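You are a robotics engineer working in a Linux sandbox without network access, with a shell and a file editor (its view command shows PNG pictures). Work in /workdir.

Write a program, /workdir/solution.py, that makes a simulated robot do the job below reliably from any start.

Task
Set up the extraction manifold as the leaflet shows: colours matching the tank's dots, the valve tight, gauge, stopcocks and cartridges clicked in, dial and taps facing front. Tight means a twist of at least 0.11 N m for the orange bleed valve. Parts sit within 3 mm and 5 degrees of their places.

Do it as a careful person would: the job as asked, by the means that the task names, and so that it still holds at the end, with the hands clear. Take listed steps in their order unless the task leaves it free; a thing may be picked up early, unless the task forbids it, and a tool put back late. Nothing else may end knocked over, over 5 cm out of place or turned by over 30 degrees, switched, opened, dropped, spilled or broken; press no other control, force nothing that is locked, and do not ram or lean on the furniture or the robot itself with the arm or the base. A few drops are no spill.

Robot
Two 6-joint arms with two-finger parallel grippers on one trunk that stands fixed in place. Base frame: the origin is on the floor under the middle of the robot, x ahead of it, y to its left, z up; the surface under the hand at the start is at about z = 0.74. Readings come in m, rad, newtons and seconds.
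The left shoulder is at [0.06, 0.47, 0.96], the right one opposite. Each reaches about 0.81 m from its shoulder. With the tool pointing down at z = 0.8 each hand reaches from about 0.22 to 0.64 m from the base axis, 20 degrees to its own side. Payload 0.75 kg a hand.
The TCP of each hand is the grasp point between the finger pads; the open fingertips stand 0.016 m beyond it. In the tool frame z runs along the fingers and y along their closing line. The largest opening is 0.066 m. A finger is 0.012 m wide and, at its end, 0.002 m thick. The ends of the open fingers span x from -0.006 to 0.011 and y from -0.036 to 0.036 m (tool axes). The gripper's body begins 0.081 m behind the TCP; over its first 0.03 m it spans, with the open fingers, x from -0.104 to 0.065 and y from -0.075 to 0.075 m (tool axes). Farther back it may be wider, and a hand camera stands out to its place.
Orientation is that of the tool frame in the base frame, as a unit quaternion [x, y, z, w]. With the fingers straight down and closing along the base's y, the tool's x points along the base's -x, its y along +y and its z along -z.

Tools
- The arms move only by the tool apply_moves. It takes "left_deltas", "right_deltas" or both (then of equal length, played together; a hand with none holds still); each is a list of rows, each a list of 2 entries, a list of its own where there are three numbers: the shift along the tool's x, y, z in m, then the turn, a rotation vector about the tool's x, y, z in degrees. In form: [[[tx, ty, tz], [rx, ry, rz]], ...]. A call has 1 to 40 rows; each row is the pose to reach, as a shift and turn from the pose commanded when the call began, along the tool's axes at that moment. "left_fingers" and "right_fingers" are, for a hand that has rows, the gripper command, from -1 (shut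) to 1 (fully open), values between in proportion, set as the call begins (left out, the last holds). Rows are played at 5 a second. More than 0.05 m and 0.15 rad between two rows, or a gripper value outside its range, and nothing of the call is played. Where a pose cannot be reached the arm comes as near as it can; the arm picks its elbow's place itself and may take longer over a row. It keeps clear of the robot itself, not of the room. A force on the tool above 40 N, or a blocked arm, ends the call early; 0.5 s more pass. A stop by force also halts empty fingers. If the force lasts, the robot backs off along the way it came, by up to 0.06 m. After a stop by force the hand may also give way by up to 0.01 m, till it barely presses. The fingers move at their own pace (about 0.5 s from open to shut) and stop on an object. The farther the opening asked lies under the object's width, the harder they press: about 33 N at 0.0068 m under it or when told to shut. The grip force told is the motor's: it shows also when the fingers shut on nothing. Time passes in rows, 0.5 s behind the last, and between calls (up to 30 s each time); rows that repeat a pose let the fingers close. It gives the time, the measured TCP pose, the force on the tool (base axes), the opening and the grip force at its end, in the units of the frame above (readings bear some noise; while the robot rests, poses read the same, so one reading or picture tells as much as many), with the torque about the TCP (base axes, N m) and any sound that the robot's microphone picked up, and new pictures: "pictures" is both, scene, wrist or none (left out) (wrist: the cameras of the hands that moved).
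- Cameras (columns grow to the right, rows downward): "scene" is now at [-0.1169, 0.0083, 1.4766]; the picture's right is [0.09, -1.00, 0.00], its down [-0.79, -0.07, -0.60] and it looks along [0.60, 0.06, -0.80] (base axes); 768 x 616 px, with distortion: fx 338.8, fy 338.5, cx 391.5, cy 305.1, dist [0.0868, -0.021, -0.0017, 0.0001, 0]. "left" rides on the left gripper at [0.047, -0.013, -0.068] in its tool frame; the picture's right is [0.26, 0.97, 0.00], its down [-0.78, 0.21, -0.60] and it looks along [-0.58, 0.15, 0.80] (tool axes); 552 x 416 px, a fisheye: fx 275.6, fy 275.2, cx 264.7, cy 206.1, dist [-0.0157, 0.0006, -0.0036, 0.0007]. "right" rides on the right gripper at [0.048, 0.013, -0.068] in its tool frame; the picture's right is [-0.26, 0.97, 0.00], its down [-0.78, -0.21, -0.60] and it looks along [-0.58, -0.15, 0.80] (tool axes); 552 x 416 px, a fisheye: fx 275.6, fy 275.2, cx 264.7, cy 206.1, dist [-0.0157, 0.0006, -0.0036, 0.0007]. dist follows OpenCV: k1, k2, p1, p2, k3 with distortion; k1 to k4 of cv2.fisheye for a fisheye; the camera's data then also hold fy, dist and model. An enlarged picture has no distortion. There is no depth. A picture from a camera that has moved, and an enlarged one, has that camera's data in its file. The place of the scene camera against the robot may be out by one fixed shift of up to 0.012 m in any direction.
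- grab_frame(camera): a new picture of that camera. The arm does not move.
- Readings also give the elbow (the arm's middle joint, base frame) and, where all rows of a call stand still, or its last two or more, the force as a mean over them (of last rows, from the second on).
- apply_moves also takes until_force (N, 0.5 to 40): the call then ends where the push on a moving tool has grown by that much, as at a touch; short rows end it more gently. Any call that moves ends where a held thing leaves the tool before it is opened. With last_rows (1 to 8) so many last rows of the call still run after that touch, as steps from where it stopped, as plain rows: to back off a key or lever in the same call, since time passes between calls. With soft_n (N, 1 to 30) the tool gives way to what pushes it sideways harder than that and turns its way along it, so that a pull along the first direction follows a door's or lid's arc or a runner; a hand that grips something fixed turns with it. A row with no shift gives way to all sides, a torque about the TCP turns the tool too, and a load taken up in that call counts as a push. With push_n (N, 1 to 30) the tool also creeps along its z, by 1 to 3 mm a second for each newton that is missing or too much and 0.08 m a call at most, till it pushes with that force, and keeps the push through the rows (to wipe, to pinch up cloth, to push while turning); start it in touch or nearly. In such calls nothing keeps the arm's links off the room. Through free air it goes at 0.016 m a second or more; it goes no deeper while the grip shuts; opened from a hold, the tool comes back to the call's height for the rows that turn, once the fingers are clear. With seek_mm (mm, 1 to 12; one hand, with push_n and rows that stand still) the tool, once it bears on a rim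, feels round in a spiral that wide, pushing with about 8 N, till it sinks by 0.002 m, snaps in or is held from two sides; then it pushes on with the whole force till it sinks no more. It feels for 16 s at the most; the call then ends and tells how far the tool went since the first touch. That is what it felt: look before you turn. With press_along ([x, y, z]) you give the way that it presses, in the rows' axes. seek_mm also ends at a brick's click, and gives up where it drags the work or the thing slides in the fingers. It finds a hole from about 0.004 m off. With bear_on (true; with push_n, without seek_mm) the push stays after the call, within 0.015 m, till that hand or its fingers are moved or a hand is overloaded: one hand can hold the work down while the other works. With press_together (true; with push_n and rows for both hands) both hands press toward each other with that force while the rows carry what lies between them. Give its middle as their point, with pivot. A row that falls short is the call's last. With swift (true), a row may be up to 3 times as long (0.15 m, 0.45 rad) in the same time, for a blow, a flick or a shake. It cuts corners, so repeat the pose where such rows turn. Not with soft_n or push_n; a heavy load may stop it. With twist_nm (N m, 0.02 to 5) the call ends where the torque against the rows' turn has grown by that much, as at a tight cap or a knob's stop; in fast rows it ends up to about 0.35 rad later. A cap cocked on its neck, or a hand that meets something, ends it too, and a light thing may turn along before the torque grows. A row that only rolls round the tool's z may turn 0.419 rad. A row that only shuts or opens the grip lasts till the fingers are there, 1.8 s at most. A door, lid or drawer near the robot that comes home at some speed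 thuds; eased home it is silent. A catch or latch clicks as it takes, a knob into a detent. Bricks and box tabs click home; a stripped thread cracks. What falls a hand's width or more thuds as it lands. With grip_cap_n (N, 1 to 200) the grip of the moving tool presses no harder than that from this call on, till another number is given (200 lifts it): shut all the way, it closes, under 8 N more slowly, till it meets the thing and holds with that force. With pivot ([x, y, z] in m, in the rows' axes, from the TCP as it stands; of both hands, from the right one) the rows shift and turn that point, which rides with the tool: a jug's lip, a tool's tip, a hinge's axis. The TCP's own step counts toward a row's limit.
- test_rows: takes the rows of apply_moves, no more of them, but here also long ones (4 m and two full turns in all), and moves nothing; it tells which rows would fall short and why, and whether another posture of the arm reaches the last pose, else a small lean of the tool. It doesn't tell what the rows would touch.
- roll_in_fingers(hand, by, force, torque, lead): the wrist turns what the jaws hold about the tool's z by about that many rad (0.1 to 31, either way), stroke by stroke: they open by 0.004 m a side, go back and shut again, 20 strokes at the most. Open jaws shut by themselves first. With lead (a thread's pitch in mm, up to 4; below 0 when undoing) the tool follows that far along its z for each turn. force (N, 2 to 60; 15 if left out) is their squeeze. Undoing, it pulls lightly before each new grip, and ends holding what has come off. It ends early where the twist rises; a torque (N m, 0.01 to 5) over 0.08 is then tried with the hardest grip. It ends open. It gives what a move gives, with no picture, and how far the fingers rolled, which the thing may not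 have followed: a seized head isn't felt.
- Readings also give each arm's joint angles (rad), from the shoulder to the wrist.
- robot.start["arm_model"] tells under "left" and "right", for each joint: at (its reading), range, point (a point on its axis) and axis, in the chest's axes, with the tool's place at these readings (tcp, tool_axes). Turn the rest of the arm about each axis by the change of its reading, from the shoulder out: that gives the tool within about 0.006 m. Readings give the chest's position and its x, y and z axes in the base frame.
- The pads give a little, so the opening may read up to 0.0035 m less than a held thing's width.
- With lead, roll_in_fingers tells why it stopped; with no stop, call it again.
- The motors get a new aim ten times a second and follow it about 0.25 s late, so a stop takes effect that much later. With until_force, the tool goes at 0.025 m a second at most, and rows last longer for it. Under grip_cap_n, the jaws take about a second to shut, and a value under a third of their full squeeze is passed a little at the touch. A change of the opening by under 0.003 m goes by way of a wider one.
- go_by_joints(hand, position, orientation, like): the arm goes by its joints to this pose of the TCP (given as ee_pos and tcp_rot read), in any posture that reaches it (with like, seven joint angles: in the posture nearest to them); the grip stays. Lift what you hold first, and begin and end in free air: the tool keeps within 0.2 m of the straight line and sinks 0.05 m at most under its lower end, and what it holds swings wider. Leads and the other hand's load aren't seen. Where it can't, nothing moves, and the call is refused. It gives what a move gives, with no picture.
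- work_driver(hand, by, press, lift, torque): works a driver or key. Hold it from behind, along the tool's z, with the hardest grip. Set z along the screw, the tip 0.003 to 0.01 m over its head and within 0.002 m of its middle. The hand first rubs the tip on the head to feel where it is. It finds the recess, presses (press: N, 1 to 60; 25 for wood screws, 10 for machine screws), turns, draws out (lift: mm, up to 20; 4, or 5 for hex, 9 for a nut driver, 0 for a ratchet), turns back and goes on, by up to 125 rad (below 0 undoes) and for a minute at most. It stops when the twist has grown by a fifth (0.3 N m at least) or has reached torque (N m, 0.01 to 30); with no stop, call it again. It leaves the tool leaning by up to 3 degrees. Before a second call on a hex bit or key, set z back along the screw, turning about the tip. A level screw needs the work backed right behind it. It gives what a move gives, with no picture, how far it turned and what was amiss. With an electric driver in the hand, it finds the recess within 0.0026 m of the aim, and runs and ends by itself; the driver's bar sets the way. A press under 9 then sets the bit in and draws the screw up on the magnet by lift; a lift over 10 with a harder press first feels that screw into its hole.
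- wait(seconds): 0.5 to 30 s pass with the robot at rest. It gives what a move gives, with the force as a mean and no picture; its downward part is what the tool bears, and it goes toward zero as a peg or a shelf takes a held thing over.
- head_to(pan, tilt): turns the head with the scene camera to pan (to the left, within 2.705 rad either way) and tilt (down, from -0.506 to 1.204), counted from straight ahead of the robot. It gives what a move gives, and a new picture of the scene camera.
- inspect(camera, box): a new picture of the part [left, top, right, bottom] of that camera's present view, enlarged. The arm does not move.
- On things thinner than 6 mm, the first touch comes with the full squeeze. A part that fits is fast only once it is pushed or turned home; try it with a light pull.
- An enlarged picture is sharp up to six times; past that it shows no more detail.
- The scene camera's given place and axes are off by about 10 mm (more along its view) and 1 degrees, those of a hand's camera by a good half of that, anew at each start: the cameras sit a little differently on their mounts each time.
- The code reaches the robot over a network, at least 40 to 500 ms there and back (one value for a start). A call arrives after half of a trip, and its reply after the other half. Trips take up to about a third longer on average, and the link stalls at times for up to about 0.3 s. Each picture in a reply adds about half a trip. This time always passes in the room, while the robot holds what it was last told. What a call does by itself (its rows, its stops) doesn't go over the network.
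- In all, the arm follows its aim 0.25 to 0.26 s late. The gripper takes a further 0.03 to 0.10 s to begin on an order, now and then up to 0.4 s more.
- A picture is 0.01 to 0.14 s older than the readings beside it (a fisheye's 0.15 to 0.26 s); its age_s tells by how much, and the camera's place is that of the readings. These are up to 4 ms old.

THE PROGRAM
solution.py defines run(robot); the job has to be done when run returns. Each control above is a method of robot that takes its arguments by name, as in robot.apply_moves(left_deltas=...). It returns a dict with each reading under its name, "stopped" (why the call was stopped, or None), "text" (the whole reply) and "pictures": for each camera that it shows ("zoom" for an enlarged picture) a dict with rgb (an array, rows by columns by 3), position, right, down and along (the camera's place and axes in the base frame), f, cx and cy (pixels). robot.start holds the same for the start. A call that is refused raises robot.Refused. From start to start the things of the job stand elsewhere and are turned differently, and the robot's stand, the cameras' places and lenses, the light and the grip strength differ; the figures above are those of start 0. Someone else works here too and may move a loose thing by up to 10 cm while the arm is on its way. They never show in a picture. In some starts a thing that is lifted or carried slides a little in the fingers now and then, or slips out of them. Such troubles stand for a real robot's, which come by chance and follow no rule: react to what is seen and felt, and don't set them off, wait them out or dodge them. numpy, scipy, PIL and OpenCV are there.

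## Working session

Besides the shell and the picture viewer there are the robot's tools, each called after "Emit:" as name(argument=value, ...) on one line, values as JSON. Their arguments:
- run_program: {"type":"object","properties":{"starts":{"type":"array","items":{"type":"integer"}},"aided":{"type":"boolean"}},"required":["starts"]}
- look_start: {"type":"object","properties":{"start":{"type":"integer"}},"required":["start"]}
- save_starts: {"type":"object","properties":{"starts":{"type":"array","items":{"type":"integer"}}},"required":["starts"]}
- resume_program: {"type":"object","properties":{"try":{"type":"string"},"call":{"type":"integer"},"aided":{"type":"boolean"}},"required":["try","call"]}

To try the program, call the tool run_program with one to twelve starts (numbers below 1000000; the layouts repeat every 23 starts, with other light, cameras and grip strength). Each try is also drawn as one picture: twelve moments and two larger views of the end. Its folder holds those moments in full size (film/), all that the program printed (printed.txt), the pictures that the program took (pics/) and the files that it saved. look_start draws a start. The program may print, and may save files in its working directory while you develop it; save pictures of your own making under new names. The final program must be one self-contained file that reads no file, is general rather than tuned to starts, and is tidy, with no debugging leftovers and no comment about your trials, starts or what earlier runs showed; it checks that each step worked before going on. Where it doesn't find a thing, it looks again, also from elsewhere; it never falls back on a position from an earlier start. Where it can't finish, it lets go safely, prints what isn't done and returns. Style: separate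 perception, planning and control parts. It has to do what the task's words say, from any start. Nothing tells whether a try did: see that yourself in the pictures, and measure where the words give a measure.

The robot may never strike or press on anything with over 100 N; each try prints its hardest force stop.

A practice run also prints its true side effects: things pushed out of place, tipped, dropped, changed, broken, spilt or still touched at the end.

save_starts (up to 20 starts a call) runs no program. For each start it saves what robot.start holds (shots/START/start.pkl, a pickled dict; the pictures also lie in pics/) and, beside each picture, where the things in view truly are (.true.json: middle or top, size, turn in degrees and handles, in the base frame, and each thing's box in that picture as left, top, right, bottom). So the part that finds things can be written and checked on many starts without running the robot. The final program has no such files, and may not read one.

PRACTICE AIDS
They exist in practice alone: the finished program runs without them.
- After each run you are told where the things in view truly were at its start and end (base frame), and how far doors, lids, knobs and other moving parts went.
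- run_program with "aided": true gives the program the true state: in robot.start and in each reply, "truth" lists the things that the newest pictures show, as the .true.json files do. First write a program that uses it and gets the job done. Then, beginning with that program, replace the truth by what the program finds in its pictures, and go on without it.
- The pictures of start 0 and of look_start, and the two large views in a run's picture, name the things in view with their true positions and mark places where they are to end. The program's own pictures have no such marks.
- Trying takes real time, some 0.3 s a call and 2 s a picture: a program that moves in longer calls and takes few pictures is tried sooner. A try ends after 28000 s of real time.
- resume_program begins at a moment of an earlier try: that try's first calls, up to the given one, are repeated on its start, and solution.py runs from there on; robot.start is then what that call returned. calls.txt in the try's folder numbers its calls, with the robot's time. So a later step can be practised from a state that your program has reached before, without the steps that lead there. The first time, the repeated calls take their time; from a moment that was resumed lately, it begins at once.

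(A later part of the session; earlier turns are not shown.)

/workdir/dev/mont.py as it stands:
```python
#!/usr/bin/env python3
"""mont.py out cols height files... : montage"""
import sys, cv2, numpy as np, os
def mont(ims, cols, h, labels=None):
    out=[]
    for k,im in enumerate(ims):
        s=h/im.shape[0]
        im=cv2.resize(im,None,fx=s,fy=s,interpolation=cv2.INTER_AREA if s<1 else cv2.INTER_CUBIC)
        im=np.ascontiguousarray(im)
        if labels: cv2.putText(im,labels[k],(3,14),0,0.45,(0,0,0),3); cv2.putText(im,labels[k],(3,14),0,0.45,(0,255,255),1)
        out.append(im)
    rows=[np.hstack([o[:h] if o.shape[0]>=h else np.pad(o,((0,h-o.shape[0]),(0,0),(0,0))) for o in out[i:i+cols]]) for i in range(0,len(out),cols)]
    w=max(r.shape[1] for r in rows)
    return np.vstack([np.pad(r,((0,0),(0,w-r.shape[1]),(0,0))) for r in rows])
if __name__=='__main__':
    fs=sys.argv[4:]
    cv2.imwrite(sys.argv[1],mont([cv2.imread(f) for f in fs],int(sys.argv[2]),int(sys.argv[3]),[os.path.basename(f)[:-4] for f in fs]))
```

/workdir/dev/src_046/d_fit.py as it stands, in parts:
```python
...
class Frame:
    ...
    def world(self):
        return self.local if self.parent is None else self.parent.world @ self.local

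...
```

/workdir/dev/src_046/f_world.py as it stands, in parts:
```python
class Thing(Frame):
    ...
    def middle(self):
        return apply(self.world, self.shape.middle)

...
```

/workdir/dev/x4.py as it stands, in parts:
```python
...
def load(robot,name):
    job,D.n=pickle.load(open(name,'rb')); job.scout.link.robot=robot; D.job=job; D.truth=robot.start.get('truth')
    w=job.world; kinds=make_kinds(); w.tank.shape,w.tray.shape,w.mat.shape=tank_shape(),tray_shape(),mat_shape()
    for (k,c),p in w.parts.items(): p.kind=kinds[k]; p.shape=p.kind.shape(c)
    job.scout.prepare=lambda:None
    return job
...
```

```bash
cd /workdir; dev/lg 046_start72 | grep -B8 -A14 "MISHAP call 381" | cut -c1-170;  dev/lg 046_start102 | grep -B8 -A14 "MISHAP call 489" | cut -c1-170; grep -n "^38[0-2] \|^379 " runs/046_start72/calls.txt | cut -c1-900
```

```text
 v47 ok 1/1 l rack 96/67 f100 s0.4 [0.1 0. -0.1 0. -0. -0. ] err [10. 1. 0.7] tilt 0/0 yaw -165/14.8
 hover call 359 [0. 0.2 3.7 -0. 0. 0.2] inhand [0.8 -0.6 -0.4 -0.2 -0.3 0.1] w 15.2 calls 10
 lower 1.2 calls 4 off [0.6 -0.9]
 v48 ok 1/1 l+s rack 99/93,100/148 f98 s1.2 [0.3 1.3 -0.2 0.4 -0. 0.3] err [9.8 1.9 0.8] tilt 0/0 yaw -165/15.5
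PLAN call 368 rack right final h 76 lean 20 pick 20@60 put 20@46 gap 7.0 0.0s
 v50 ok 1/1 r rack 99/128 f89 s1.0 [-0.2 0. 0.2 0. 0. -0.1] err [9.6 1.8 1. ] tilt 0/0 yaw -165/15.4
 v51 ok 1/1 r rack 99/90 f100 s1.0 [0.4 1.1 0.2 0.2 0.1 0.2] err [10.2 1.8 0.6] tilt 0/0 yaw -165/15.2
 call 381  ['stopped in row 8 (right hand): the held thing left the tool; ']
MISHAP call 381 rack stopped in row 8 (right hand): the held thing left the tool;  | heed < play < follow < go < travel < bring < place < step
 v52 ok 1/1 s tank 98/368 valve 96/28 s2.0 [-0.2 0.1 0.2 -0. -0.1 0.1] 
 v53 ok 1/1 s tray 84/213 s2.5 [0.4 0. -0.2 -0.1 0.1 -0.1] 
 v54 ok 1/1 s mat 95/128 s1.3 [0.2 0.2 -0.1 -0. -0. -0. ] 
 v55 ok 1/1 s tube 100/36 s0.2 [0. 0.1 -0. -0. 0. -0. ] err [14.5 2.1 -0.5] tilt 0/0
 v56 ok 1/1 s tube 100/36 s0.2 [-0.1 0. -0. 0. 0. 0. ] err [13.9 2.3 -0.4] tilt 0/0
 v57 ok 1/1 s tube 100/36 s0.1 [-0. 0.1 0. 0.1 -0. 0. ] err [14.4 2.2 -0.3] tilt 0/0
 v58 ok 1/1 s tube 100/36 s0.1 [-0.1 0. 0. 0. 0. 0. ] err [14.3 2.2 -0.6] tilt 0/0
 v59 ok 1/1 s lid 96/233 s0.4 [-0.1 -0.1 0.2 -0. 0. -0. ] err [9.7 3.8 1.7] tilt 0/0 yaw 0/0.9
 v60 ok 1/1 s stopcock 84/37 s0.5 [-0. 0.1 -0. -0.2 -0. -0.2] err [13.9 1.9 -0.8] tilt 0/1 yaw 23/23.9
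 v61 ok 1/1 s stopcock 84/32 s0.5 [0.1 -0.1 0. -0.2 -0.3 -0.1] err [14.1 1.3 -1.4] tilt 0/1 yaw 0/0.2
 v62 ok 1/1 s stopcock 94/33 s0.4 [0.1 -0.1 0. -0.2 -0.4 -0.1] err [13.6 1.4 -1.7] tilt 0/1 yaw 0/0.4
 v63 ok 1/1 s stopcock 87/30 s0.4 [0.1 -0. 0. -0.1 -0.2 -0. ] err [13.6 1.6 -1. ] tilt 0/1 yaw 0/-0.2
 v64 ok 1/1 s cartridge 98/50 s0.2 [-0.1 0.1 -0. 0.1 0.1 -0. ] err [14.1 2.2 -1. ] tilt 0/0
 v65 ok 1/1 s cartridge 94/51 s0.2 [-0.1 0.1 0. 0.1 0. -0. ] err [14.2 2.1 -1.2] tilt 0/0
 v73 ok 1/1 l rack 71/80 f94 s3.4 [-0. 0.8 -0.8 0.1 -0. -0.4] err [6.3 2.9 3.5] tilt 1/0 yaw -166/14.7
 hover call 469 [0.9 -1.5 8.2 -0.3 -0.1 0.2] inhand [0.3 0.7 0.4 0.2 -0.2 -0.4] w 14.8 calls 10
 lower 8.1 calls 2 off [1.7 -1.7]
 v74 ok 1/1 l+s rack 100/145,95/183 f100 s5.0 [-0.6 3.9 -3.6 2.8 -0.9 -0.4] err [6.3 3.3 -0.9] tilt 3/2 yaw -166/14.7
PLAN call 476 rack right final h 81 lean 35 pick 37@60 put 35@46 gap 7.0 drop 4 0.7s
 v76 ok 1/1 r rack 96/102 f38 s1.2 [-0.3 0. 0.3 0. 0.1 -0.1] err [6.1 3.3 -0.6] tilt 3/2 yaw -166/14.6
 v77 ok 1/1 r rack 92/90 f77 s1.0 [0.2 0.7 -0.3 -0. -0.2 -0.4] err [5.8 3.1 -0.2] tilt 2/2 yaw -166/14.3
 call 489  ['heard: thud', 'stopped in row 8 (right hand): the held thing left the tool; ']
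MISHAP call 489 rack stopped in row 8 (right hand): the held thing left the tool;  | heed < play < follow < go < travel < bring < place < step
 v78 ok 1/1 s tank 98/325 valve 96/28 s1.1 [-0. 0.1 0.1 0. 0. 0.1] 
 v79 ok 1/1 s tray 83/225 s1.2 [0.2 0. -0.1 -0.1 0. -0. ] 
 v80 ok 1/1 s tube 100/42 s0.2 [-0. -0. 0.1 -0. -0. 0. ] err [13. 4.1 -0.1] tilt 0/1
 v81 ok 1/1 s tube 100/42 s0.4 [-0. 0.1 0. 0.1 -0. 0. ] err [11.8 4.4 -0.3] tilt 0/1
 v82 ok 1/1 s tube 100/42 s0.2 [-0.1 0. 0.1 -0. -0. 0. ] err [13.1 4.1 0.2] tilt 0/1
 v83 ok 1/1 s tube 90/42 s0.1 [0. -0. 0. -0. -0. 0.] err [12.3 4.3 -0.3] tilt 0/0
 v84 ok 1/1 s stopcock 82/40 s0.2 [-0. -0. 0. -0.1 -0.1 -0.1] err [11. 2.3 -0.2] tilt 0/1 yaw 20/20.4
 v85 ok 1/1 s stopcock 85/33 s0.2 [0. -0. 0. -0.1 -0.1 0. ] err [13. 2. -1.5] tilt 0/2 yaw 0/0.4
 v86 ok 1/1 s stopcock 94/33 s0.3 [-0. -0. 0. -0.1 -0.2 -0. ] err [11.4 2.5 -2. ] tilt 0/1 yaw 0/1.0
 v87 ok 1/1 s stopcock 82/33 s0.4 [-0. -0.1 -0. -0.1 -0.2 -0.1] err [12. 2.5 -1.2] tilt 0/1 yaw 0/0.5
 v88 ok 1/1 s cartridge 98/56 s0.2 [0. -0. -0. 0. 0. 0.] err [12.8 3.7 -0.7] tilt 0/0
 v89 ok 1/1 s cartridge 98/58 s0.2 [-0. 0. 0.1 0. -0. 0. ] err [12.5 3.7 -0.9] tilt 0/0
 v90 ok 1/1 s cartridge 98/59 s0.2 [-0. -0. 0. 0. 0. 0.] err [11.9 3.8 -1.1] tilt 0/0
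 v91 ok 1/1 s cartridge 97/58 s0.4 [-0. -0. 0. 0. 0. 0.] err [11.5 3.9 -1.3] tilt 0/0
379:379 638.4 s wait
380:380 638.5 s inspect
381:381 640.8 s apply_moves
382:382 642.1 s apply_moves
```

```bash
cd /workdir; dev/lg 046_start72 | grep -A30 "MISHAP call 381" | grep -v " s [a-z]* [0-9]*/" | cut -c1-170; dev/lg 046_start102 | grep -A34 "MISHAP call 489" | grep -v " s [a-z]* [0-9]*/"| cut -c1-170; ls runs/046_start72/ | head -20; ls runs/046_start72/film; cat runs/046_start72/printed.txt | head
```

```text
MISHAP call 381 rack stopped in row 8 (right hand): the held thing left the tool;  | heed < play < follow < go < travel < bring < place < step
 v68 pin rack True 1.00 1.00 1.00 [0.293 0.093 0.785] err [9.9 2.5 1. ] tilt 0/0 yaw -160/20.5
SURVEY call 396 tank [0.496 -0.086 0.742] lost [] lying []
PLAN call 396 rack right final h 76 lean 25 pick 25@-249 put 25@-269 gap 7.0 0.0s
 v69 ok 1/1 r rack 98/169 f96 s1.4 [-0.2 0.1 0.2 0.1 0. -0. ] err [9.7 2.4 1.2] tilt 0/0 yaw -160/20.5
 v70 ok 1/1 r rack 89/83 f96 s1.5 [1. 0.3 0.6 0.3 -0. 0.1] err [9. 2. 1.7] tilt 0/0 yaw -160/20.8
 v71 ok 1/1 r+s rack 87/117,92/146 tank 77/57,91/205 f94 s1.5 [0.2 -0. 0. -0.1 -0.1 -0.1] err [10.1 3. 1.7] tilt 0/0 yaw -180/0.7
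 v73 ok 1/1 r+s rack 94/117,92/146 tank 100/87,90/190 f96 s1.6 [-0.1 0. -0.2 -0.1 0.1 0.1] err [10. 2.8 1.4] tilt 0/0 yaw -179/0.8
 hover call 424 [0.2 0.1 101.5 -0.2 0.2 0. ] inhand [-0.1 -0.6 -0.5 -0.1 0. 0.2] w 14.8 calls 17
 lower -0.7 calls 20 off [0.6 0.7]
 v75 ok 1/1 r+s rack 99/144,96/112 tank 71/140,93/201 f98 s1.2 [0.3 -0.6 -0. -0.2 0.2 0.3] err [11.1 3.4 0.7] tilt 0/0 yaw -180/0.8
SEATED call 449 t 710 real 1088 rack misfit 1.3 -0.8 0.2 0.2 [0.485, -0.089, 0.798] 90.0 0
PLAN call 449 red tube right final h 68 lean 30 pick 30@30 put 30@-269 gap 7.0 1.1s
 v77 ok 1/1 r tube 100/108 tray 50/48 f0 s2.3 [-0.5 -0.4 0.4 0.1 0.2 0. ] err [13.6 1.6 -0.2] tilt 0/0
 v78 ok 1/1 r tube 90/67 f72 s0.5 [0.1 0.7 -0.4 0.5 0. 0. ] err [13.2 1.4 -1.5] tilt 0/1
MISHAP call 489 rack stopped in row 8 (right hand): the held thing left the tool;  | heed < play < follow < go < travel < bring < place < step
SURVEY call 508 tank [0.542 -0.034 0.741] lost ['mat', 'rack', 'lid'] lying []
 v92 pin mat True 0.93 0.59 0.93 [0.502 0.312 0.747] 
 v93 pin rack True 0.99 0.99 [0.379 0.08 0.783] err [6.7 5.6 -0.7] tilt 0/1 yaw -159/21.3
PLAN call 520 rack right final h 81 lean 40 pick 41@36 put 40@16 gap 7.0 drop 4 0.6s
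 v94 ok 1/1 r rack 92/88 f42 s1.2 [-0.9 -0.8 0.2 -0.1 0.1 -0.1] err [6.3 4.6 -0.5] tilt 0/1 yaw -159/21.2
 v95 ok 1/1 r rack 83/84 f86 s1.1 [0.4 0.4 1. 0.1 0.1 -0.3] err [6.4 3.9 -0.8] tilt 0/0 yaw -160/20.6
 v96 ok 1/1 r+s rack 74/85,80/145 tank 86/28,90/184 f79 s1.6 [-0.2 0.1 0. 0. 0.2 -0. ] err [7.8 5.2 0.1] tilt 1/1 yaw -179/1.3
 v98 ok 1/1 r+s rack 76/86,79/138 tank 73/44,99/206 f72 s1.1 [0. 0. 0. 0. 0. 0.1] err [6.9 5.4 0.3] tilt 1/0 yaw -180/1.0
 hover call 560 [1. -0.1 101.9 0. 0.3 0.1] inhand [-0.2 -0.2 0.4 -0.2 0.3 0.2] w 14.9 calls 29
 lower -0.1 calls 16 off [0.4 0.1]
 v100 ok 1/1 r+s rack 75/55,85/67 tank 71/124,90/191 f60 s1.8 [-0.2 -1.2 -0.3 0. 0.6 0.1] err [8.4 5. 0.3] tilt 0/0 yaw -180/0.9
SEATED call 581 t 1050 real 1445 rack misfit 1.1 -0.3 0.7 0.0 [0.534, -0.04, 0.798] 90.0 0
PLAN call 581 red tube right final h 68 lean 40 pick 40@90 put 40@46 gap 7.0 drop 14 5.5s
 v102 ok 1/1 r tube 97/108 tray 64/78 f0 s3.1 [-0.4 -0.5 -0.1 0.1 0.2 -0. ] err [13. 3.7 -0.3] tilt 0/1
 v103 ok 1/1 r tube 98/59 f87 s0.9 [-0.9 1. -0.3 0.3 0.3 0.1] err [12. 4.4 -1.4] tilt 1/1
 v104 ok 1/1 r+s tube 91/85,0/0 rack 100/35,90/20 f67 s1.0 [-0. -0.3 -0.1 -0.2 0. -0. ] err [5.8 4.1 1.5] tilt 1/1
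 v106 ok 1/1 r+s tube 93/87,0/0 rack 94/36,93/15 f74 s0.5 [-0. -0.1 -0. -0. 0. 0. ] err [5.4 4.5 1.4] tilt 0/0
 hover call 610 [-0.2 0.4 40.4 -0.1 0.1 -0.1] inhand [-0.4 2.6 0.1 0.7 0.3 -0.3] w 14.2 calls 18
 lower -0.0 calls 6 off [-0.4 0.1]
 v108 ok 1/1 r+s tube 97/104,100/3 rack 100/22,93/14 f31 s1.7 [0.7 -0.1 1.1 0.3 -0.1 0. ] err [5.6 4.4 1.1] tilt 0/0
blue_cartridge.pkl
blue_stopcock.pkl
blue_tube.pkl
calls.txt
dumps.txt
film
film.png
gauge.pkl
green_cartridge.pkl
green_stopcock.pkl
green_tube.pkl
lid.pkl
log.txt
pics
printed.txt
rack.pkl
red_cartridge.pkl
red_stopcock.pkl
red_tube.pkl
solution.py
00_0s.png
01_40s.png
02_126s.png
03_179s.png
04_291s.png
05_414s.png
06_645s.png
07_885s.png
08_1088s.png
09_1269s.png
10_1561s.png
11_1743s.png
rack: stopped in row 8 (right hand): the held thing left the tool; the commanded pose is now the measured one
red stopcock: it did not click
red cartridge: it did not click
red cartridge: it is not seen in the fingers, or its seat is not
red cartridge: it is not seen in the fingers, or its seat is not
red cartridge: it is not seen in the fingers, or its seat is not
red cartridge: it is not seen in the fingers, or its seat is not
red cartridge: it did not click
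red stopcock: it is not seen where it was
```

```bash
cd /workdir; dev/lg 046_start72 | grep "PLAN.*rack"; dev/lg 046_start102 | grep "PLAN.*rack"; sed -n '372,384p' runs/046_start72/calls.txt; sed -n '482,491p' runs/046_start102/calls.txt; python3 dev/mont.py /tmp/m.png 3 420 runs/046_start72/v049*.jpg runs/046_start72/v051*.jpg runs/046_start72/film/06_645s.png runs/046_start102/v075*.jpg runs/046_start102/v077*.jpg runs/046_start102/v093*.jpg; grep -l "left the tool" runs/04*/log.txt | xargs grep -h "MISHAP.*left the tool" | cut -c1-100
```

```text
PLAN call 337 rack left to [0.29 0.08] tilt 0 h 76 lean -0 pick 0@-77 put 0@-30 gap 7.0 0.8s
PLAN call 368 rack right final h 76 lean 20 pick 20@60 put 20@46 gap 7.0 0.0s
PLAN call 396 rack right final h 76 lean 25 pick 25@-249 put 25@-269 gap 7.0 0.0s
PLAN call 447 rack left to [0.38 0.08] tilt 0 h 76 lean -0 pick 1@-4 put 0@-75 gap 7.0 3.3s
PLAN call 476 rack right final h 81 lean 35 pick 37@60 put 35@46 gap 7.0 drop 4 0.7s
PLAN call 520 rack right final h 81 lean 40 pick 41@36 put 40@16 gap 7.0 drop 4 0.6s
372 630.6 s inspect
373 631.6 s go_by_joints
374 632.6 s wait
375 633.5 s go_by_joints
376 634.6 s wait
377 635.8 s apply_moves
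378 637.4 s apply_moves
379 638.4 s wait
380 638.5 s inspect
381 640.8 s apply_moves
382 642.1 s apply_moves
383 642.9 s go_by_joints
384 644.0 s wait
482 895.5 s wait
483 896.6 s go_by_joints
484 897.8 s wait
485 899.1 s apply_moves
486 900.9 s apply_moves
487 902.1 s wait
488 902.3 s inspect
489 904.9 s apply_moves
490 906.4 s apply_moves
491 907.4 s go_by_joints
MISHAP call 367 valve stopped in row 15 (left hand): the held thing left the tool; the commanded pos
MISHAP call 489 rack stopped in row 8 (right hand): the held thing left the tool; the commanded pose
MISHAP call 381 rack stopped in row 8 (right hand): the held thing left the tool; the commanded pose
```

View /tmp/m.png

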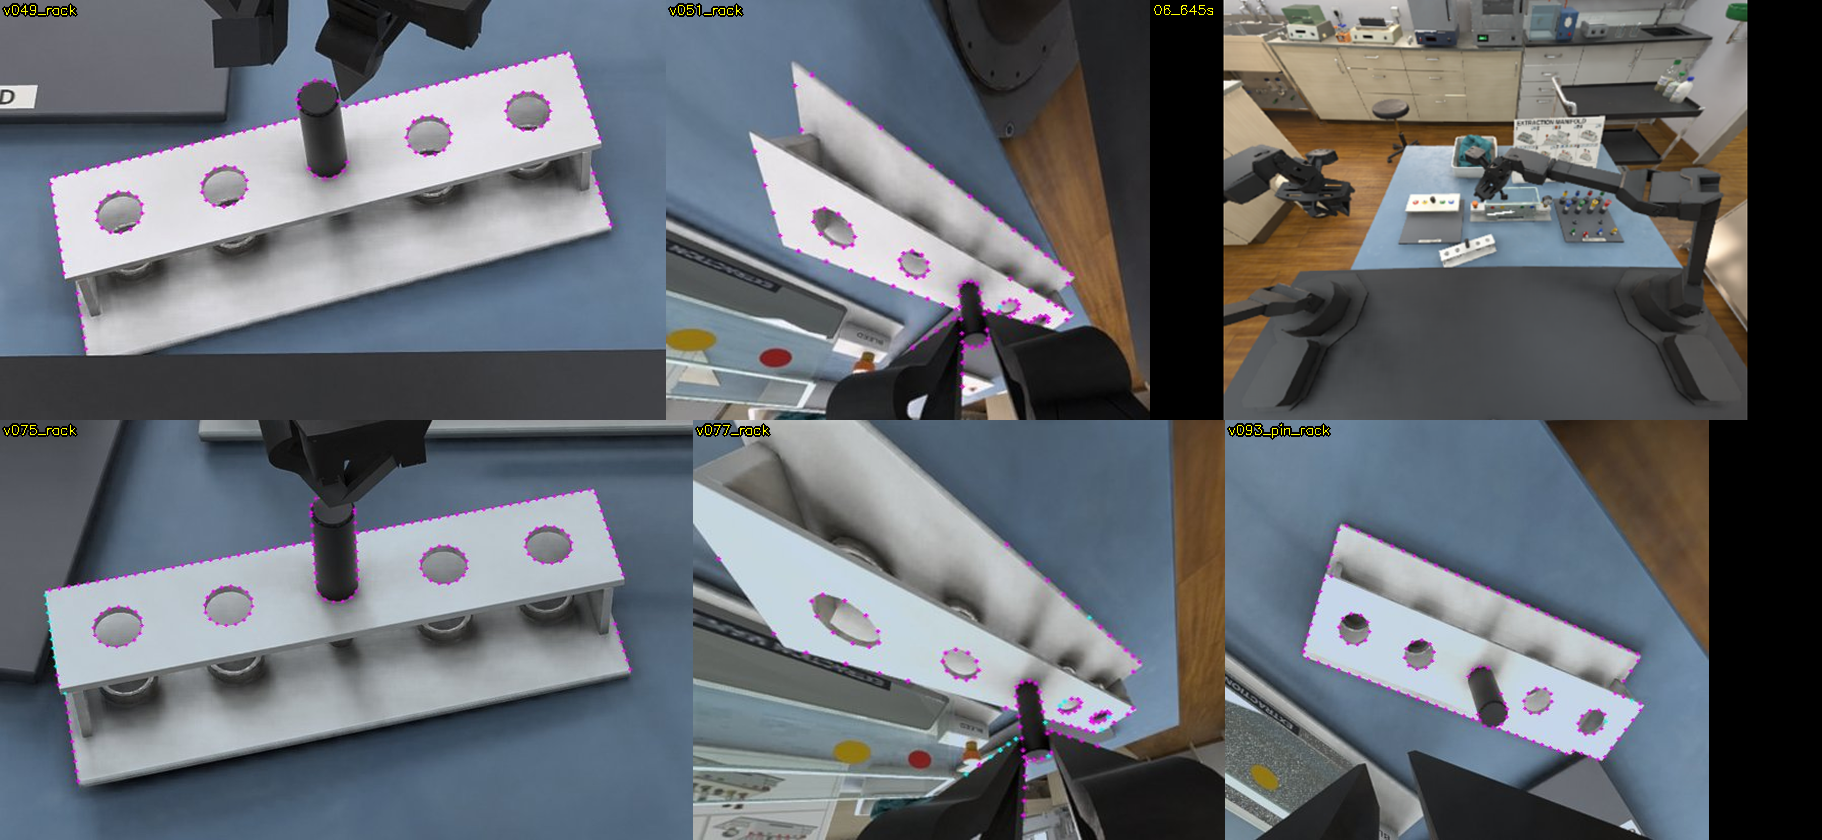

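```bash
cd /workdir; dev/lg 046_start102 | head -22 | cut -c1-170; dev/lg 046_start78 | head -20 | cut -c1-170; dev/lg 046_start78 | grep -B3 -A8 "v98 pin" | cut -c1-170; cat > /tmp/d.py <<'E'
import sys; sys.path.insert(0,'/workdir/dev')
import x4; from x4 import *
for f in sys.argv[1:]:
    j,n=pickle.load(open('/workdir/runs/'+f,'rb')); w=j.world
    print(f,n,*['%s %s %s %.0f'%(t.name,t.found,t.middle().round(3),math.atan2(t.world[1,0],t.world[0,0])/DEG) for t in (w.tank,w.tray,w.mat,w.parts['lid',None],w.parts['rack',None])],sep='\n  ')
E
python3 /tmp/d.py 046_start102/valve.pkl 046_start78/valve.pkl
```

```text
== /workdir/runs/046_start102
SURVEY call 27 tank [0.547 -0.029 0.74 ] lost ['mat', 'lid'] lying []
 v0 fingers left 1.00/13 1.00/29 s1.1 [-0.4 -2.2 -3.4 0.3 0.2 0.2]
 v1 fingers left 1.00/15 1.00/15 s0.7 [0.1 0.2 -1.3 0. -0.1 0. ]
 v2 fingers right 1.00/29 1.00/12 s1.4 [-1.6 -0.3 -0.6 0.7 -0.3 -0.3]
 v3 fingers right 0.94/16 0.93/15 s0.2 [0. 0.1 -0.4 0. -0. 0. ]
 v4 ok 1/1 l tank 90/184 f54 s1.6 [-1.6 -2.2 0. 0. -0. 0.1] 
 v5 ok 1/1 l tank 87/250 f66 s2.1 [1.5 -0.2 0. 0. 0. -0.3] 
 v6 ok 1/1 l rack 81/150 valve 0/0 f50 s2.2 [-2.8 3.8 2.7 0.2 0. 0.2] err [6. 8.4 -1.2] tilt 0/1 yaw -95/86.1
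 v7 ok 1/1 r tank 84/187 f78 s2.3 [-0.8 -0.8 0. -0. -0. -0. ] 
 v8 ok 1/1 r tank 87/245 f57 s1.3 [-0.5 -0.4 0. 0. -0. -0.1] 
 v9 ok 1/1 r tray 73/111 valve 76/21 f39 s3.5 [-2. -0.4 0.4 0. 0. -0.1] 
PLAN call 63 valve right to [0.38 0. ] tilt 0 h 24 lean 10 pick 10@30 put 10@60 gap 7.0 0.1s
 v10 ok 1/1 r valve 84/116 tray 0/0 f0 s1.2 [-0.2 0.3 0.1 0.3 0.1 0. ] err [13. 4.3 -0.6] tilt 0/1
 v11 ok 1/1 r valve 89/103 f99 s2.0 [-0.9 0. -0.2 1. 1.1 -0.1] err [12.3 4.4 -1.7] tilt 2/1
 v12 ok 1/1 r valve 86/104 f99 s1.0 [-0.2 0. 0.1 0.1 0.1 -0.1] err [8.3 4.5 -0.9] tilt 1/0
 hover call 84 [0.4 -0.5 3.6 -0.2 -0.3 -0.1] inhand [-2.3 -0.6 -1.7 0.9 1.4 -0.1] w 24.1 calls 10
 lower -1.5 calls 6 off [0.5 1.3]
 v13 ok 1/1 r+s valve 79/110,100/7 f100 s1.1 [-0.3 -1. 0.6 -0.4 0.3 -0. ] err [8.8 4.6 -0.7] tilt 0/0
PLAN call 95 valve left final h 24 lean 30 pick 30@-75 put 30@-44 gap 7.0 0.1s
 v15 ok 1/1 l valve 79/126 f50 s1.3 [-0.5 0.2 0.5 0.1 -0.1 -0. ] err [8.3 4.5 -0.1] tilt 0/0
 v16 ok 1/1 l valve 73/142 f99 s1.2 [-0. 0.2 0.2 -0.1 -0.2 0. ] err [7.5 4.4 -0.4] tilt 0/0
== /workdir/runs/046_start78
SURVEY call 30 tank [0.547 0.006 0.741] lost ['mat', 'gauge', 'rack', 'lid'] lying ['green stopcock']
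 v0 fingers left 1.00/14 0.97/31 s0.8 [1. -1.8 2.1 -0.1 0.3 0. ]
 v1 fingers left 1.00/15 1.00/15 s0.5 [-0.3 -0.2 0.5 -0. 0.2 -0.1]
 v2 fingers right 1.00/33 1.00/15 s2.1 [2.4 1.4 9.9 0.5 -0.2 -0.4]
 v3 fingers right 1.00/16 1.00/18 s0.9 [-0.2 -0.5 1.6 -0. 0.1 -0.1]
 v4 ok 1/1 l tank 98/186 valve 60/25 f90 s3.0 [-10.9 -2.6 -0.1 0.1 -0. 0.2] 
 v5 ok 1/1 l tank 92/243 valve 0/0 f74 s4.1 [-0.8 0.6 -0.2 0.1 0. -0. ] 
 v6 ok 1/1 l tank 92/240 valve 0/0 f78 s1.2 [-0.9 0.7 0. 0. 0. 0.1] 
 v7 ok 1/1 r tank 93/180 f68 s3.1 [2.3 5.9 -0. -0. -0. 0.2] 
 v8 ok 1/1 r tank 90/250 f69 s2.0 [1.8 1.3 -0. -0. -0. 0.2] 
 v9 ok 1/2 r tray 72/112 valve 81/21 f97 s7.1 [-1.7 1.6 1.1 0.1 0. -0.1] alt 0.72 0.70
PLAN call 66 valve right to [0.38 0. ] tilt 0 h 24 lean 10 pick 10@30 put 10@60 gap 7.0 0.1s
 v10 ok 1/1 r valve 84/116 tray 0/0 f0 s2.0 [0.2 1.1 0.2 0.5 0.4 0. ] err [5.7 2.7 -1.2] tilt 0/1
 v11 ok 1/1 r valve 86/102 f98 s1.3 [0.2 0.6 0.2 0.3 -0.1 -0.1] err [4.9 3.8 -1.9] tilt 0/0
 v12 ok 1/1 r valve 83/102 f99 s0.7 [-0.1 -0.1 0. -0.2 0.2 -0. ] err [3.2 3.6 -3.3] tilt 0/0
 hover call 87 [-0. -0.2 3.1 0.1 0. -0.1] inhand [-1.3 -0.8 -1.5 -0.1 0. 0.1] w 24.0 calls 10
 lower -3.3 calls 8 off [1.3 0.7]
 v13 ok 1/1 r+s valve 79/112,100/14 f100 s1.5 [0.8 -0.2 0.9 -0.7 0.2 -0. ] err [4.1 4.3 -2.2] tilt 0/1
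PLAN call 100 valve left final h 24 lean 30 pick 30@-90 put 30@-60 gap 7.0 0.1s
 lower 1.1 calls 10 off [0.5 -0.8]
 v96 ok 1/1 l+s tube 99/113,90/40 rack 91/22,77/22 f100 s1.3 [0.2 0.3 0.4 -0. -0. -0. ] err [3.2 4.7 0.9] tilt 0/1
SEATED call 696 t 1037 real 1497 red tube misfit 0.9 1.4 0.4 0.0 [0.537, 0.09, 0.795] 45.0 0
 v98 pin lid True 0.37 0.54 0.56 0.36 0.54 [0.702 0.465 0.765] err [120.2 22. -7.2] tilt 0/1 yaw 96/-85.4
PLAN call 734 lid left to [0.49 0.38] tilt 0 h 36 lean 35 pick 36@-10 put 35@-120 gap 7.0 0.7s
 v99 FAIL 1/2 l lid 29/146 f94 s3.5 [0. 0. 0. 0. 0. 0.] err [120.2 22. -7.2] tilt 0/1 yaw 96/-85.4 alt 0.29 0.11
MISHAP call 738 lid it is not seen where it was | approach < step
 v100 ok 1/1 s tank 93/323 valve 52/27 s2.1 [0.2 0. 0.1 -0. -0. -0. ] 
 v101 ok 1/1 s tray 81/217 s3.2 [0.8 -0.4 -0.2 -0.1 0.1 -0. ] 
 v102 ok 3/3 s mat 79/164 s2.1 [0.5 -1. -1.3 -0.1 -0.1 -0.5] alt 0.65 0.62 0.79
 v103 ok 1/1 s stopcock 77/35 s0.4 [0.1 -0.1 0. -0.2 -0.2 -0.2] err [8.2 1.9 -2.1] tilt 0/1 yaw 0/0.7
 v104 ok 1/1 s stopcock 72/36 s0.3 [0. -0.1 0. -0. -0.1 -0. ] err [9.5 0.9 -2.1] tilt 0/1 yaw 0/0.4
046_start102/valve.pkl
  63
  tank True [ 0.544 -0.034  0.796] 1
  tray True [ 0.505 -0.365  0.76 ] 0
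  mat False [ 0.     0.    -0.003] 0
  lid False [ 0.012 -0.001  0.022] 0
  rack True [0.531 0.4   0.793] 86
046_start78/valve.pkl
  66
  tank True [0.538 0.014 0.796] 0
  tray True [ 0.496 -0.319  0.76 ] -0
  mat False [ 0.     0.    -0.003] 0
  lid False [-0.03  -0.009  0.022] 0
  rack False [0.002 0.005 0.044] 0
```

```bash
cd /workdir; ls runs/046_start78/pics | head -70 | tr '\n' ' '; python3 dev/mont.py /tmp/m.png 4 380 $(ls runs/046_start78/pics/*.png | sed -n '4,15p')
```

```text
000_left.json 000_left.png 000_right.json 000_right.png 000_scene.json 000_scene.png 009_scene.json 009_scene.png 011_zoom.json 011_zoom.png 012_zoom.json 012_zoom.png 013_zoom.json 013_zoom.png 014_zoom.json 014_zoom.png 015_zoom.json 015_zoom.png 017_zoom.json 017_zoom.png 018_zoom.json 018_zoom.png 019_zoom.json 019_zoom.png 020_zoom.json 020_zoom.png 022_zoom.json 022_zoom.png 023_zoom.json 023_zoom.png 024_zoom.json 024_zoom.png 025_zoom.json 025_zoom.png 027_zoom.json 027_zoom.png 028_zoom.json 028_zoom.png 029_zoom.json 029_zoom.png 031_zoom.json 031_zoom.png 033_zoom.json 033_zoom.png 034_zoom.json 034_zoom.png 036_zoom.json 036_zoom.png 037_zoom.json 037_zoom.png 038_zoom.json 038_zoom.png 040_zoom.json 040_zoom.png 044_zoom.json 044_zoom.png 047_zoom.json 047_zoom.png 048_zoom.json 048_zoom.png 052_zoom.json 052_zoom.png 055_zoom.json 055_zoom.png 059_zoom.json 059_zoom.png 062_zoom.json 062_zoom.png 066_zoom.json 066_zoom.png 
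```

View /tmp/m.png

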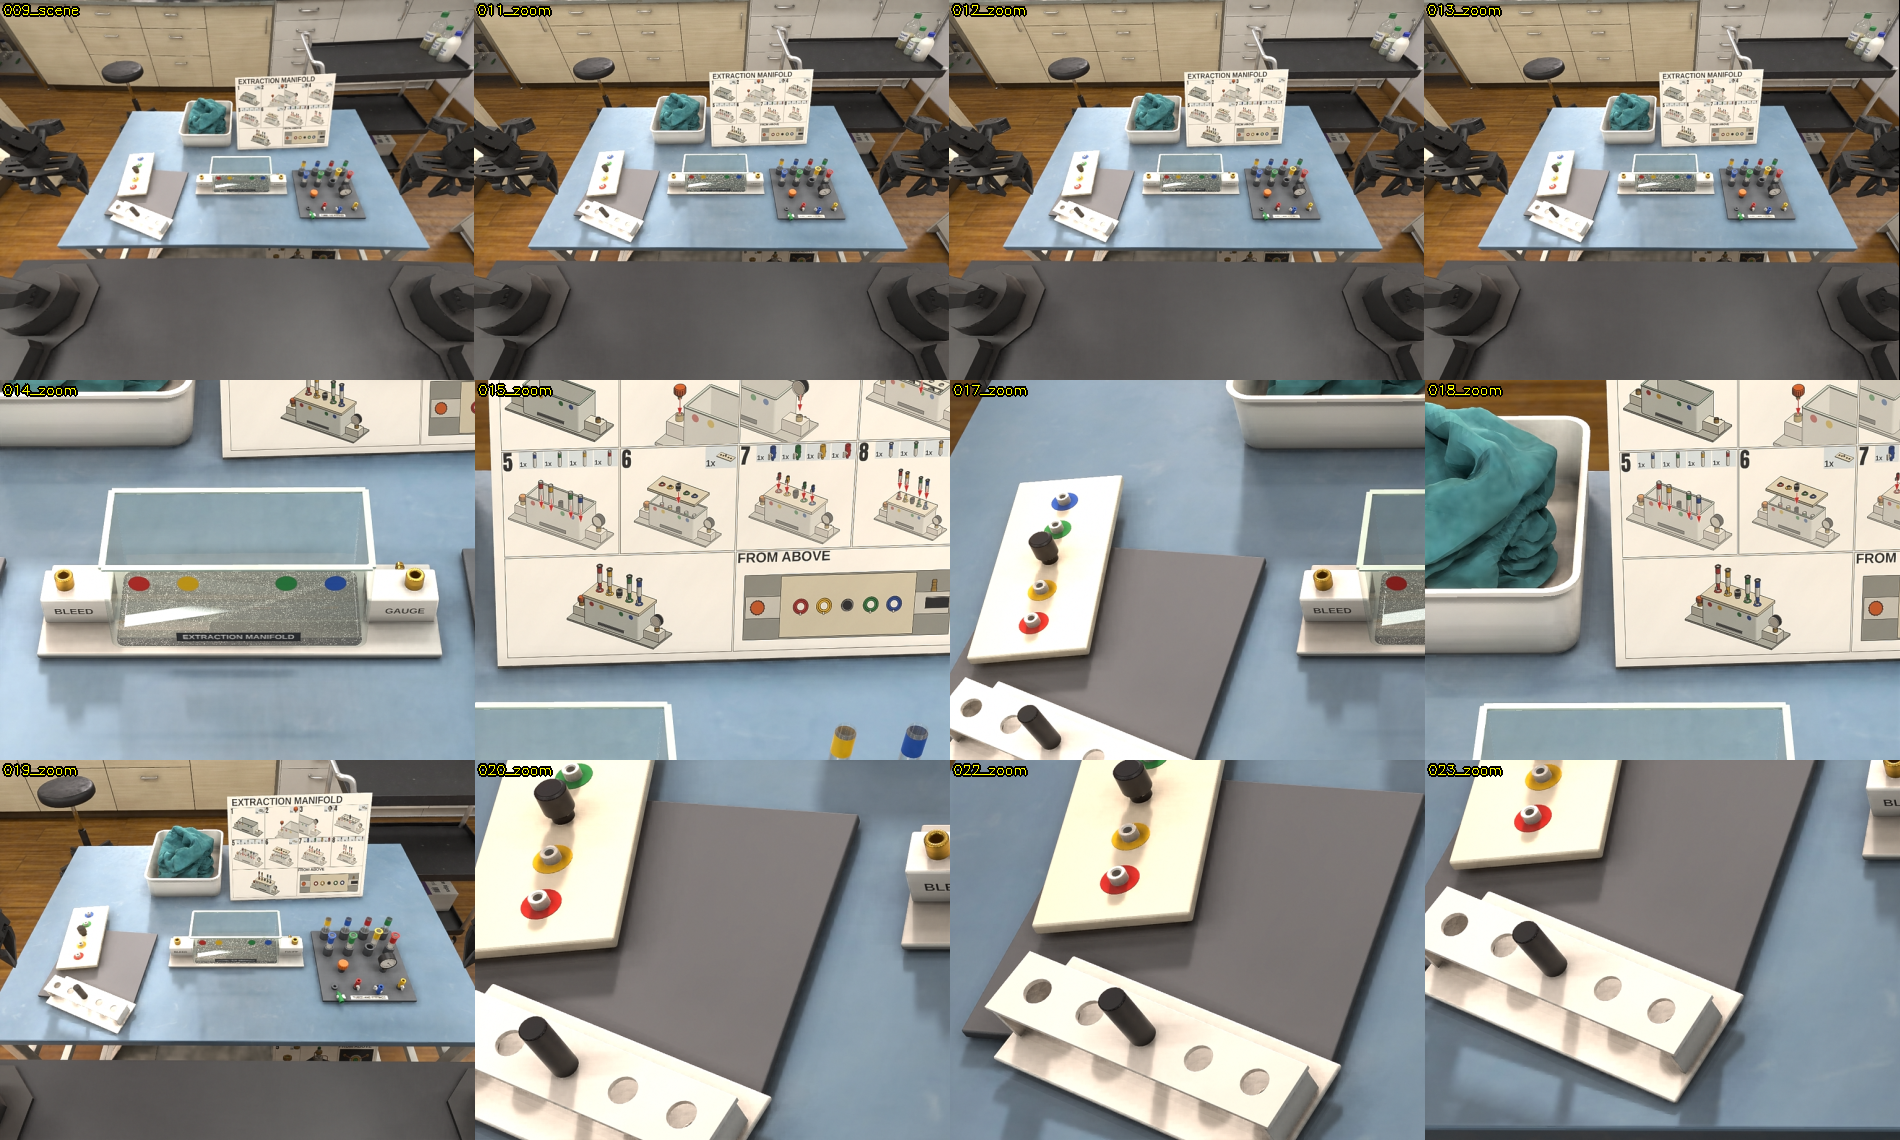

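```bash
cd /workdir; cat dev/src/d_search.py; sed -n '1,175p' dev/src/d_fit.py
```

```text
class Chart:
    """A view cut into cells: how much better each paint would explain a cell than the known things do."""

    def __init__(self, view, things, cell):
        self.view = view
        self.size = np.maximum(view.size // cell, 1).astype(int)
        self.cell = view.size / self.size
        self.grid = self.pixels(np.mgrid[:self.size[1], :self.size[0]][::-1].transpose(1, 2, 0))
        self.rays = view.rays(self.grid)
        depth, paint, _ = view.cast(things, self.grid.reshape(-1, 2))
        self.depth, paint = depth.reshape(self.size[::-1]), paint.reshape(self.size[::-1])
        rgb = cv2.resize(view.image, tuple(2 * self.size if cell > 2.5 else self.size), interpolation=cv2.INTER_AREA)
        scores, light = paint_scores(rgb), rgb.max(2) + 0.01
        glare = scores[..., WHITE] * ramp(light, 0.45, 0.55) * ramp((rgb[..., 2] - rgb[..., 0]) / light, 0.07, 0.15)
        scores[..., TABLE] = np.maximum(scores[..., TABLE], glare) * ramp(light, 0.24, 0.33)
        scores[..., WHITE] -= glare
        expected = (paint[..., None] == PAINTS).astype(np.uint8)
        board = paint == GREY
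        if board.sum() > 50:
            shade = light / np.median(cv2.resize(light, tuple(self.size))[board])
            bright, dark = ramp(shade, 1.1, 1.28), ramp(shade, 0.88, 0.68)
            scores[..., WHITE] = np.maximum(scores[..., WHITE], bright * scores[..., GREY])
            scores[..., BLACK] = scores[..., GLOSSY] * ramp(shade, 0.62, 0.38)
            scores[..., GLOSSY] *= 0.3 + 0.7 * dark
            scores[..., GREY] *= 1 - 0.9 * np.maximum(bright, dark)
            holders = view.camera.world[2, 3] + self.rays[..., 2] * self.depth > TABLE_TOP + BOARD + MM
            expected[board & holders, GLOSSY] = 1
        scores[..., VAGUE] = 1 - scores[..., RED:ORANGE + 1].max(2, keepdims=True)
        self.scores = cv2.resize(scores, tuple(self.size), interpolation=cv2.INTER_AREA)
        explained = np.einsum('yxp,yxp->yx', self.scores, cv2.dilate(expected, np.ones((3, 3), np.uint8)))
        rim = np.ones((2 * math.ceil(0.02 * view.f / self.cell[0]) + 1,) * 2, np.uint8)
        explained += self.scores[..., ROBOT] * cv2.dilate(expected[..., ROBOT], rim)
        self.gains = (self.scores.transpose(2, 0, 1) - np.minimum(explained, 1)) * np.isfinite(self.depth)
        self.gains[BRASS] = np.maximum(self.gains[BRASS], self.scores[..., GLOSSY] - 1)
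        self.gains[GLOSSY] = 0.6 * np.maximum(self.gains[GLOSSY], self.scores[..., GREY] - 1)

    def pixels(self, cells):
        return (cells + 0.5) * self.cell - 0.5

    def span(self, length, point):
        """How many cells a length covers at a point."""
        return length * self.view.f / self.cell[0] / norm(point - self.view.camera.world[:3, 3])

    def table(self):
        """The pose and the half sides of the table as far as it is seen."""
        blue = cv2.morphologyEx((self.scores[..., TABLE] > 0.6).astype(np.uint8), cv2.MORPH_OPEN, np.ones((3, 3), np.uint8))
        outline = max(cv2.findContours(blue, cv2.RETR_EXTERNAL, cv2.CHAIN_APPROX_SIMPLE)[0], key=cv2.contourArea)
        points = self.view.at_height(self.pixels(outline[:, 0]), TABLE_TOP)
        middle, sides, turn = cv2.minAreaRect((points[:, :2] / MM).astype(np.float32))
        return pose(np.r_[np.multiply(middle, MM), TABLE_TOP], rot_z(turn * DEG)), np.divide(sides, 2)

    def spots(self, thing, allowed):
        """Pixels round which much of the thing's main paint is unexplained, the best first."""
        gain = np.maximum(self.gains[thing.paint], 0) * (self.rays[..., 2] < -0.2)
        some = gain > 0.05
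        floor = self.view.at_height(self.grid[some], TABLE_TOP + thing.shape.middle[2])
        inside = allowed(floor)
        if not inside.any():
            return []
        gain[some] *= inside
        reach = self.span(thing.shape.reach, np.median(floor[inside], axis=0))
        heat, found = cv2.GaussianBlur(gain, (0, 0), max(0.25 * reach, 0.7)), []
        least = max(0.05, 0.15 * heat.max())
        while len(found) < 10 and heat.max() > least:
            cell = cv2.minMaxLoc(heat)[3]
            cv2.circle(heat, cell, math.ceil(0.8 * reach), 0, -1)
            found.append(self.pixels(np.array(cell)))
        return found

    def rate(self, thing, place, slide=0.0):
        """How much a thing at this place, or slid by so much, explains: in all, as a share of itself; and the place."""
        camera, shape, middle = self.view.camera.world, thing.shape, apply(place, thing.shape.middle)
        if (middle - camera[:3, 3]) @ camera[:3, 2] < 0.02:
            return 0.0, 0.0, place
        halo, steps = (math.ceil(self.span(length, middle)) for length in (2 * MM + 0.04 * shape.reach, slide))
        pixels = self.view.project(np.vstack([middle, apply(place, shape.hull)]))
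        low = np.clip(np.floor(pixels.min(0) / self.cell) - halo - 1, 0, self.size).astype(int)
        high = np.clip(np.ceil(pixels.max(0) / self.cell) + halo + 1, 0, self.size).astype(int)
        if (high - low < 3).any():
            return 0.0, 0.0, place
        window = np.s_[low[1]:high[1], low[0]:high[0]]
        depth, paint = shape.cast(apply(inv(place), camera[:3, 3]), self.rays[window].reshape(-1, 3) @ place[:3, :3])
        depth, paint = depth.reshape(high[1] - low[1], -1), paint.reshape(high[1] - low[1], -1)
        body = np.isfinite(depth).astype(np.uint8)
        ring = cv2.dilate(body, np.ones((2 * halo + 3,) * 2, np.uint8)) - cv2.dilate(body, np.ones((3, 3), np.uint8))
        paint[(body == 0) | (paint == HOLE) | ((depth > self.depth[window] + 2 * MM) & (steps <= 2))] = UNKNOWN
        first, last = np.maximum(low - steps, 0), np.minimum(high + steps, self.size)
        around = np.s_[first[1]:last[1], first[0]:last[0]]
        unhidden = self.depth[around] > norm(middle - camera[:3, 3]) - shape.reach
        total = -cv2.matchTemplate(np.maximum(self.gains[thing.paint][around], 0) * unhidden, ring.astype(np.float32), cv2.TM_CCORR)
        areas = np.bincount(paint.ravel(), minlength=len(PAINTS)) * (PAINTS != UNKNOWN)
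        weights = np.where(np.isin(PAINTS, list(COLOURS)) & thing.bulky, 4.0, 1.0)
        for each in np.flatnonzero(areas):
            mask = (paint == each).astype(np.float32)
            total += weights[each] * cv2.matchTemplate(self.gains[each][around] * unhidden, mask, cv2.TM_CCORR)
        _, best, _, at = cv2.minMaxLoc(total)
        moved = self.view.at_height(pixels[0] + (first + at - low) * self.cell, middle[2]) - middle
        return best, best / (areas @ weights + 10), shifted(place, moved if steps else 0)


# ======================================================================================
# Perception: fitting shapes to pictures
# ======================================================================================


def ramp(value, low, high):
    return np.clip((value - low) / (high - low), 0, 1)


def paint_scores(rgb, slack=1.0):
    """How much each pixel (0 to 1) looks like each paint, which is the last index. With slack, paler and darker ones do too."""
    hsv = cv2.cvtColor(np.ascontiguousarray(rgb, np.float32), cv2.COLOR_RGB2HSV)
    hue, sat, val = hsv[..., 0], hsv[..., 1], hsv[..., 2]
    vivid, bright = sat * slack, val * slack

    def hue_near(middle, sure, possible):
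        return ramp(np.abs((hue - middle + 180) % 360 - 180), possible, sure)

    lit = ramp(bright, 0.10, 0.18)
    out = np.empty(hue.shape + PAINTS.shape, np.float32)
    out[..., UNKNOWN] = out[..., HOLE] = out[..., GLASS] = 1
    out[..., RED] = hue_near(356, 11, 19) * ramp(vivid, 0.3, 0.5) * lit
    out[..., ORANGE] = hue_near(21, 8, 15) * ramp(vivid, 0.35, 0.55) * lit
    out[..., LIT_ORANGE] = hue_near(21, 10, 17) * ramp(vivid, 0.15, 0.3) * lit
    out[..., YELLOW] = hue_near(46, 9, 16) * ramp(vivid, 0.3, 0.5) * lit
    out[..., BRASS] = hue_near(42, 13, 22) * ramp(vivid, 0.3, 0.5) * ramp(bright, 0.06, 0.14)
    out[..., GREEN] = hue_near(135, 20, 33) * ramp(vivid, 0.25, 0.45) * lit
    out[..., BLUE] = hue_near(225, 10, 17) * ramp(sat, 0.25, 0.55) * lit
    out[..., WHITE] = ramp(sat, 0.32, 0.2) * ramp(bright, 0.35, 0.6)
    out[..., BLACK] = out[..., ROBOT] = ramp(val, 0.42, 0.24) * ramp(sat * val, 0.14, 0.07)
    out[..., GLOSSY] = ramp(val, 0.6, 0.4) * ramp(sat * val, 0.14, 0.07)
    out[..., GREY] = ramp(sat, 0.32, 0.2) * ramp(val, 0.68, 0.55) * ramp(bright, 0.08, 0.16)
    out[..., MINT] = np.maximum(hue_near(140, 40, 65) * ramp(sat, 0.4, 0.28), ramp(sat, 0.2, 0.1)) * ramp(bright * slack, 0.35, 0.5)
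    out[..., TABLE] = hue_near(209, 14, 25) * ramp(vivid, 0.12, 0.22) * ramp(sat, 0.68, 0.55)
    return out


def spread(shift, turn):
    """A pose's covariance from the deviations of its shift (mm) and its turn (degrees), each one number or three."""
    return np.diag(np.r_[np.broadcast_to(shift, 3) * MM, np.broadcast_to(turn, 3) * DEG] ** 2)


class Frame:
    """A pose that rides on a parent. A thing is a frame with a shape."""

    def __init__(self, local=None, parent=None, shape=None):
        self.state = np.eye(4) if local is None else local.copy()
        self.parent, self.shape = parent, shape

    @property
    def local(self):
        return self.state

    @property
    def world(self):
        return self.local if self.parent is None else self.parent.world @ self.local

    def line(self):
        """This frame and all that it rides on."""
        return [self] + (self.parent.line() if self.parent else [])

    def rides_on(self, other):
        return other in self.line()

    def nudge(self, step):
        self.state = nudged(self.state, step)

    def gain(self):
        """The frame's shift and turn, in its own axes, for each number of a nudge."""
        return np.eye(6)


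class Joints(Frame):
    """The tool's pose by an arm's joint readings. What is unsure here are the readings' offsets."""

    def __init__(self, chain, parent):
        super().__init__(parent=parent)
        self.chain, self.state, self.angles, self._known = chain, np.zeros(6), np.zeros(6), (None, None)

    @property
    def local(self):
        q = self.angles + self.state
        if not np.array_equal(q, self._known[0]):
            self._known = q, self.chain.forward(q)
        return self._known[1]

    def nudge(self, step):
        self.state = self.state + step

    def gain(self):
        return np.kron(np.eye(2), self.local[:3, :3].T) @ self.chain.jacobian(self.angles + self.state)


class Belief:
    """How unsure the frames are, all together: one covariance with six rows for each."""

    def __init__(self):
        self.frames, self.cov = [], np.zeros((0, 0))

    def rows(self, frames):
        return np.array([6 * self.frames.index(f) + k for f in frames for k in range(6)], int)

    def doubt(self, frame, cov, keep=1.0):
        """Keep this share of what is known of the frame's error, and add a new one."""
        if frame not in self.frames:
            self.frames.append(frame)
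            self.cov = np.pad(self.cov, (0, 6))
        rows = self.rows([frame])
        self.cov[rows] *= keep
        self.cov[:, rows] *= keep
        self.cov[np.ix_(rows, rows)] += cov

    def _sway(self, carrier, place):
        """How a place that rides on the carrier moves, in its own axes, with each of the unsure numbers."""
        out = np.zeros((6, len(self.cov)))
        for frame in carrier.line() if carrier else []:
            if frame in self.frames:
                out[:, self.rows([frame])] = carry(frame.world, place) @ frame.gain()
        return out

    def between(self, frame, other, place):
        """The covariance of a place on the frame as seen from the other frame."""
        sway = self._sway(frame, place) - self._sway(other, place)
        return sway @ self.cov @ sway.T

    def attach(self, frame, parent):
        """Let the frame ride on another parent from now on, without moving it."""
        place = frame.world
        change = np.eye(len(self.cov))
        change[self.rows([frame])] = self._sway(frame, place) - self._sway(parent, place)
        self.cov = change @ self.cov @ change.T
        frame.state, frame.parent = (inv(parent.world) @ place if parent else place), parent

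    def learn(self, frames, step, cov):
        """These frames were nudged by the step and are now as sure as cov says; let the others follow."""
        rows = self.rows(frames)
        before = self.cov[np.ix_(rows, rows)]
        gain = np.linalg.solve(before, self.cov[rows]).T
        for frame, follow in zip(self.frames, (gain @ step).reshape(-1, 6)):
            if frame not in frames:
                frame.nudge(follow)
        self.cov = self.cov - gain @ (before - cov) @ gain.T
        self.cov = (self.cov + self.cov.T) / 2

    def observe(self, frame, other, place, wanted, noise):
        """Learn that a place on the frame lies as wanted, seen from the other frame, within the noise."""
        sway = self._sway(frame, place) - self._sway(other, place)
        gain = self.cov @ sway.T @ np.linalg.inv(sway @ self.cov @ sway.T + noise)
        for each, step in zip(self.frames, (gain @ step_between(place, wanted)).reshape(-1, 6)):
            each.nudge(step)
        self.cov = self.cov - gain @ sway @ self.cov
        self.cov = (self.cov + self.cov.T) / 2


class View:
    """An enlarged picture (these have no distortion) and the frame of the camera that took it."""

    TABLE_COLOUR = np.array([0.44, 0.53, 0.62])

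    def __init__(self, picture, camera, balance=1.0):
        self.image = (picture['rgb'] * (balance / 255)).astype(np.float32)
        self.f, self.centre = picture['f'], np.array([picture['cx'], picture['cy']]) - 0.5
        self.size = np.array(self.image.shape[1::-1])
        self.camera = camera
        self._blurred, self._scores = {}, {}

    def crop(self, points, margin):
        """Keep only what lies within the margin round the points."""
        pixels = self.project(points)
        pad = 20 + self.f * margin / np.linalg.norm(points - self.camera.world[:3, 3], axis=1).min()
        low = np.clip(pixels.min(0) - pad, 0, self.size - 16).astype(int)
        high = np.clip(pixels.max(0) + pad, low + 16, self.size).astype(int)
        self.image, self.centre, self.size = self.image[low[1]:high[1], low[0]:high[0]].copy(), self.centre - low, high - low
```

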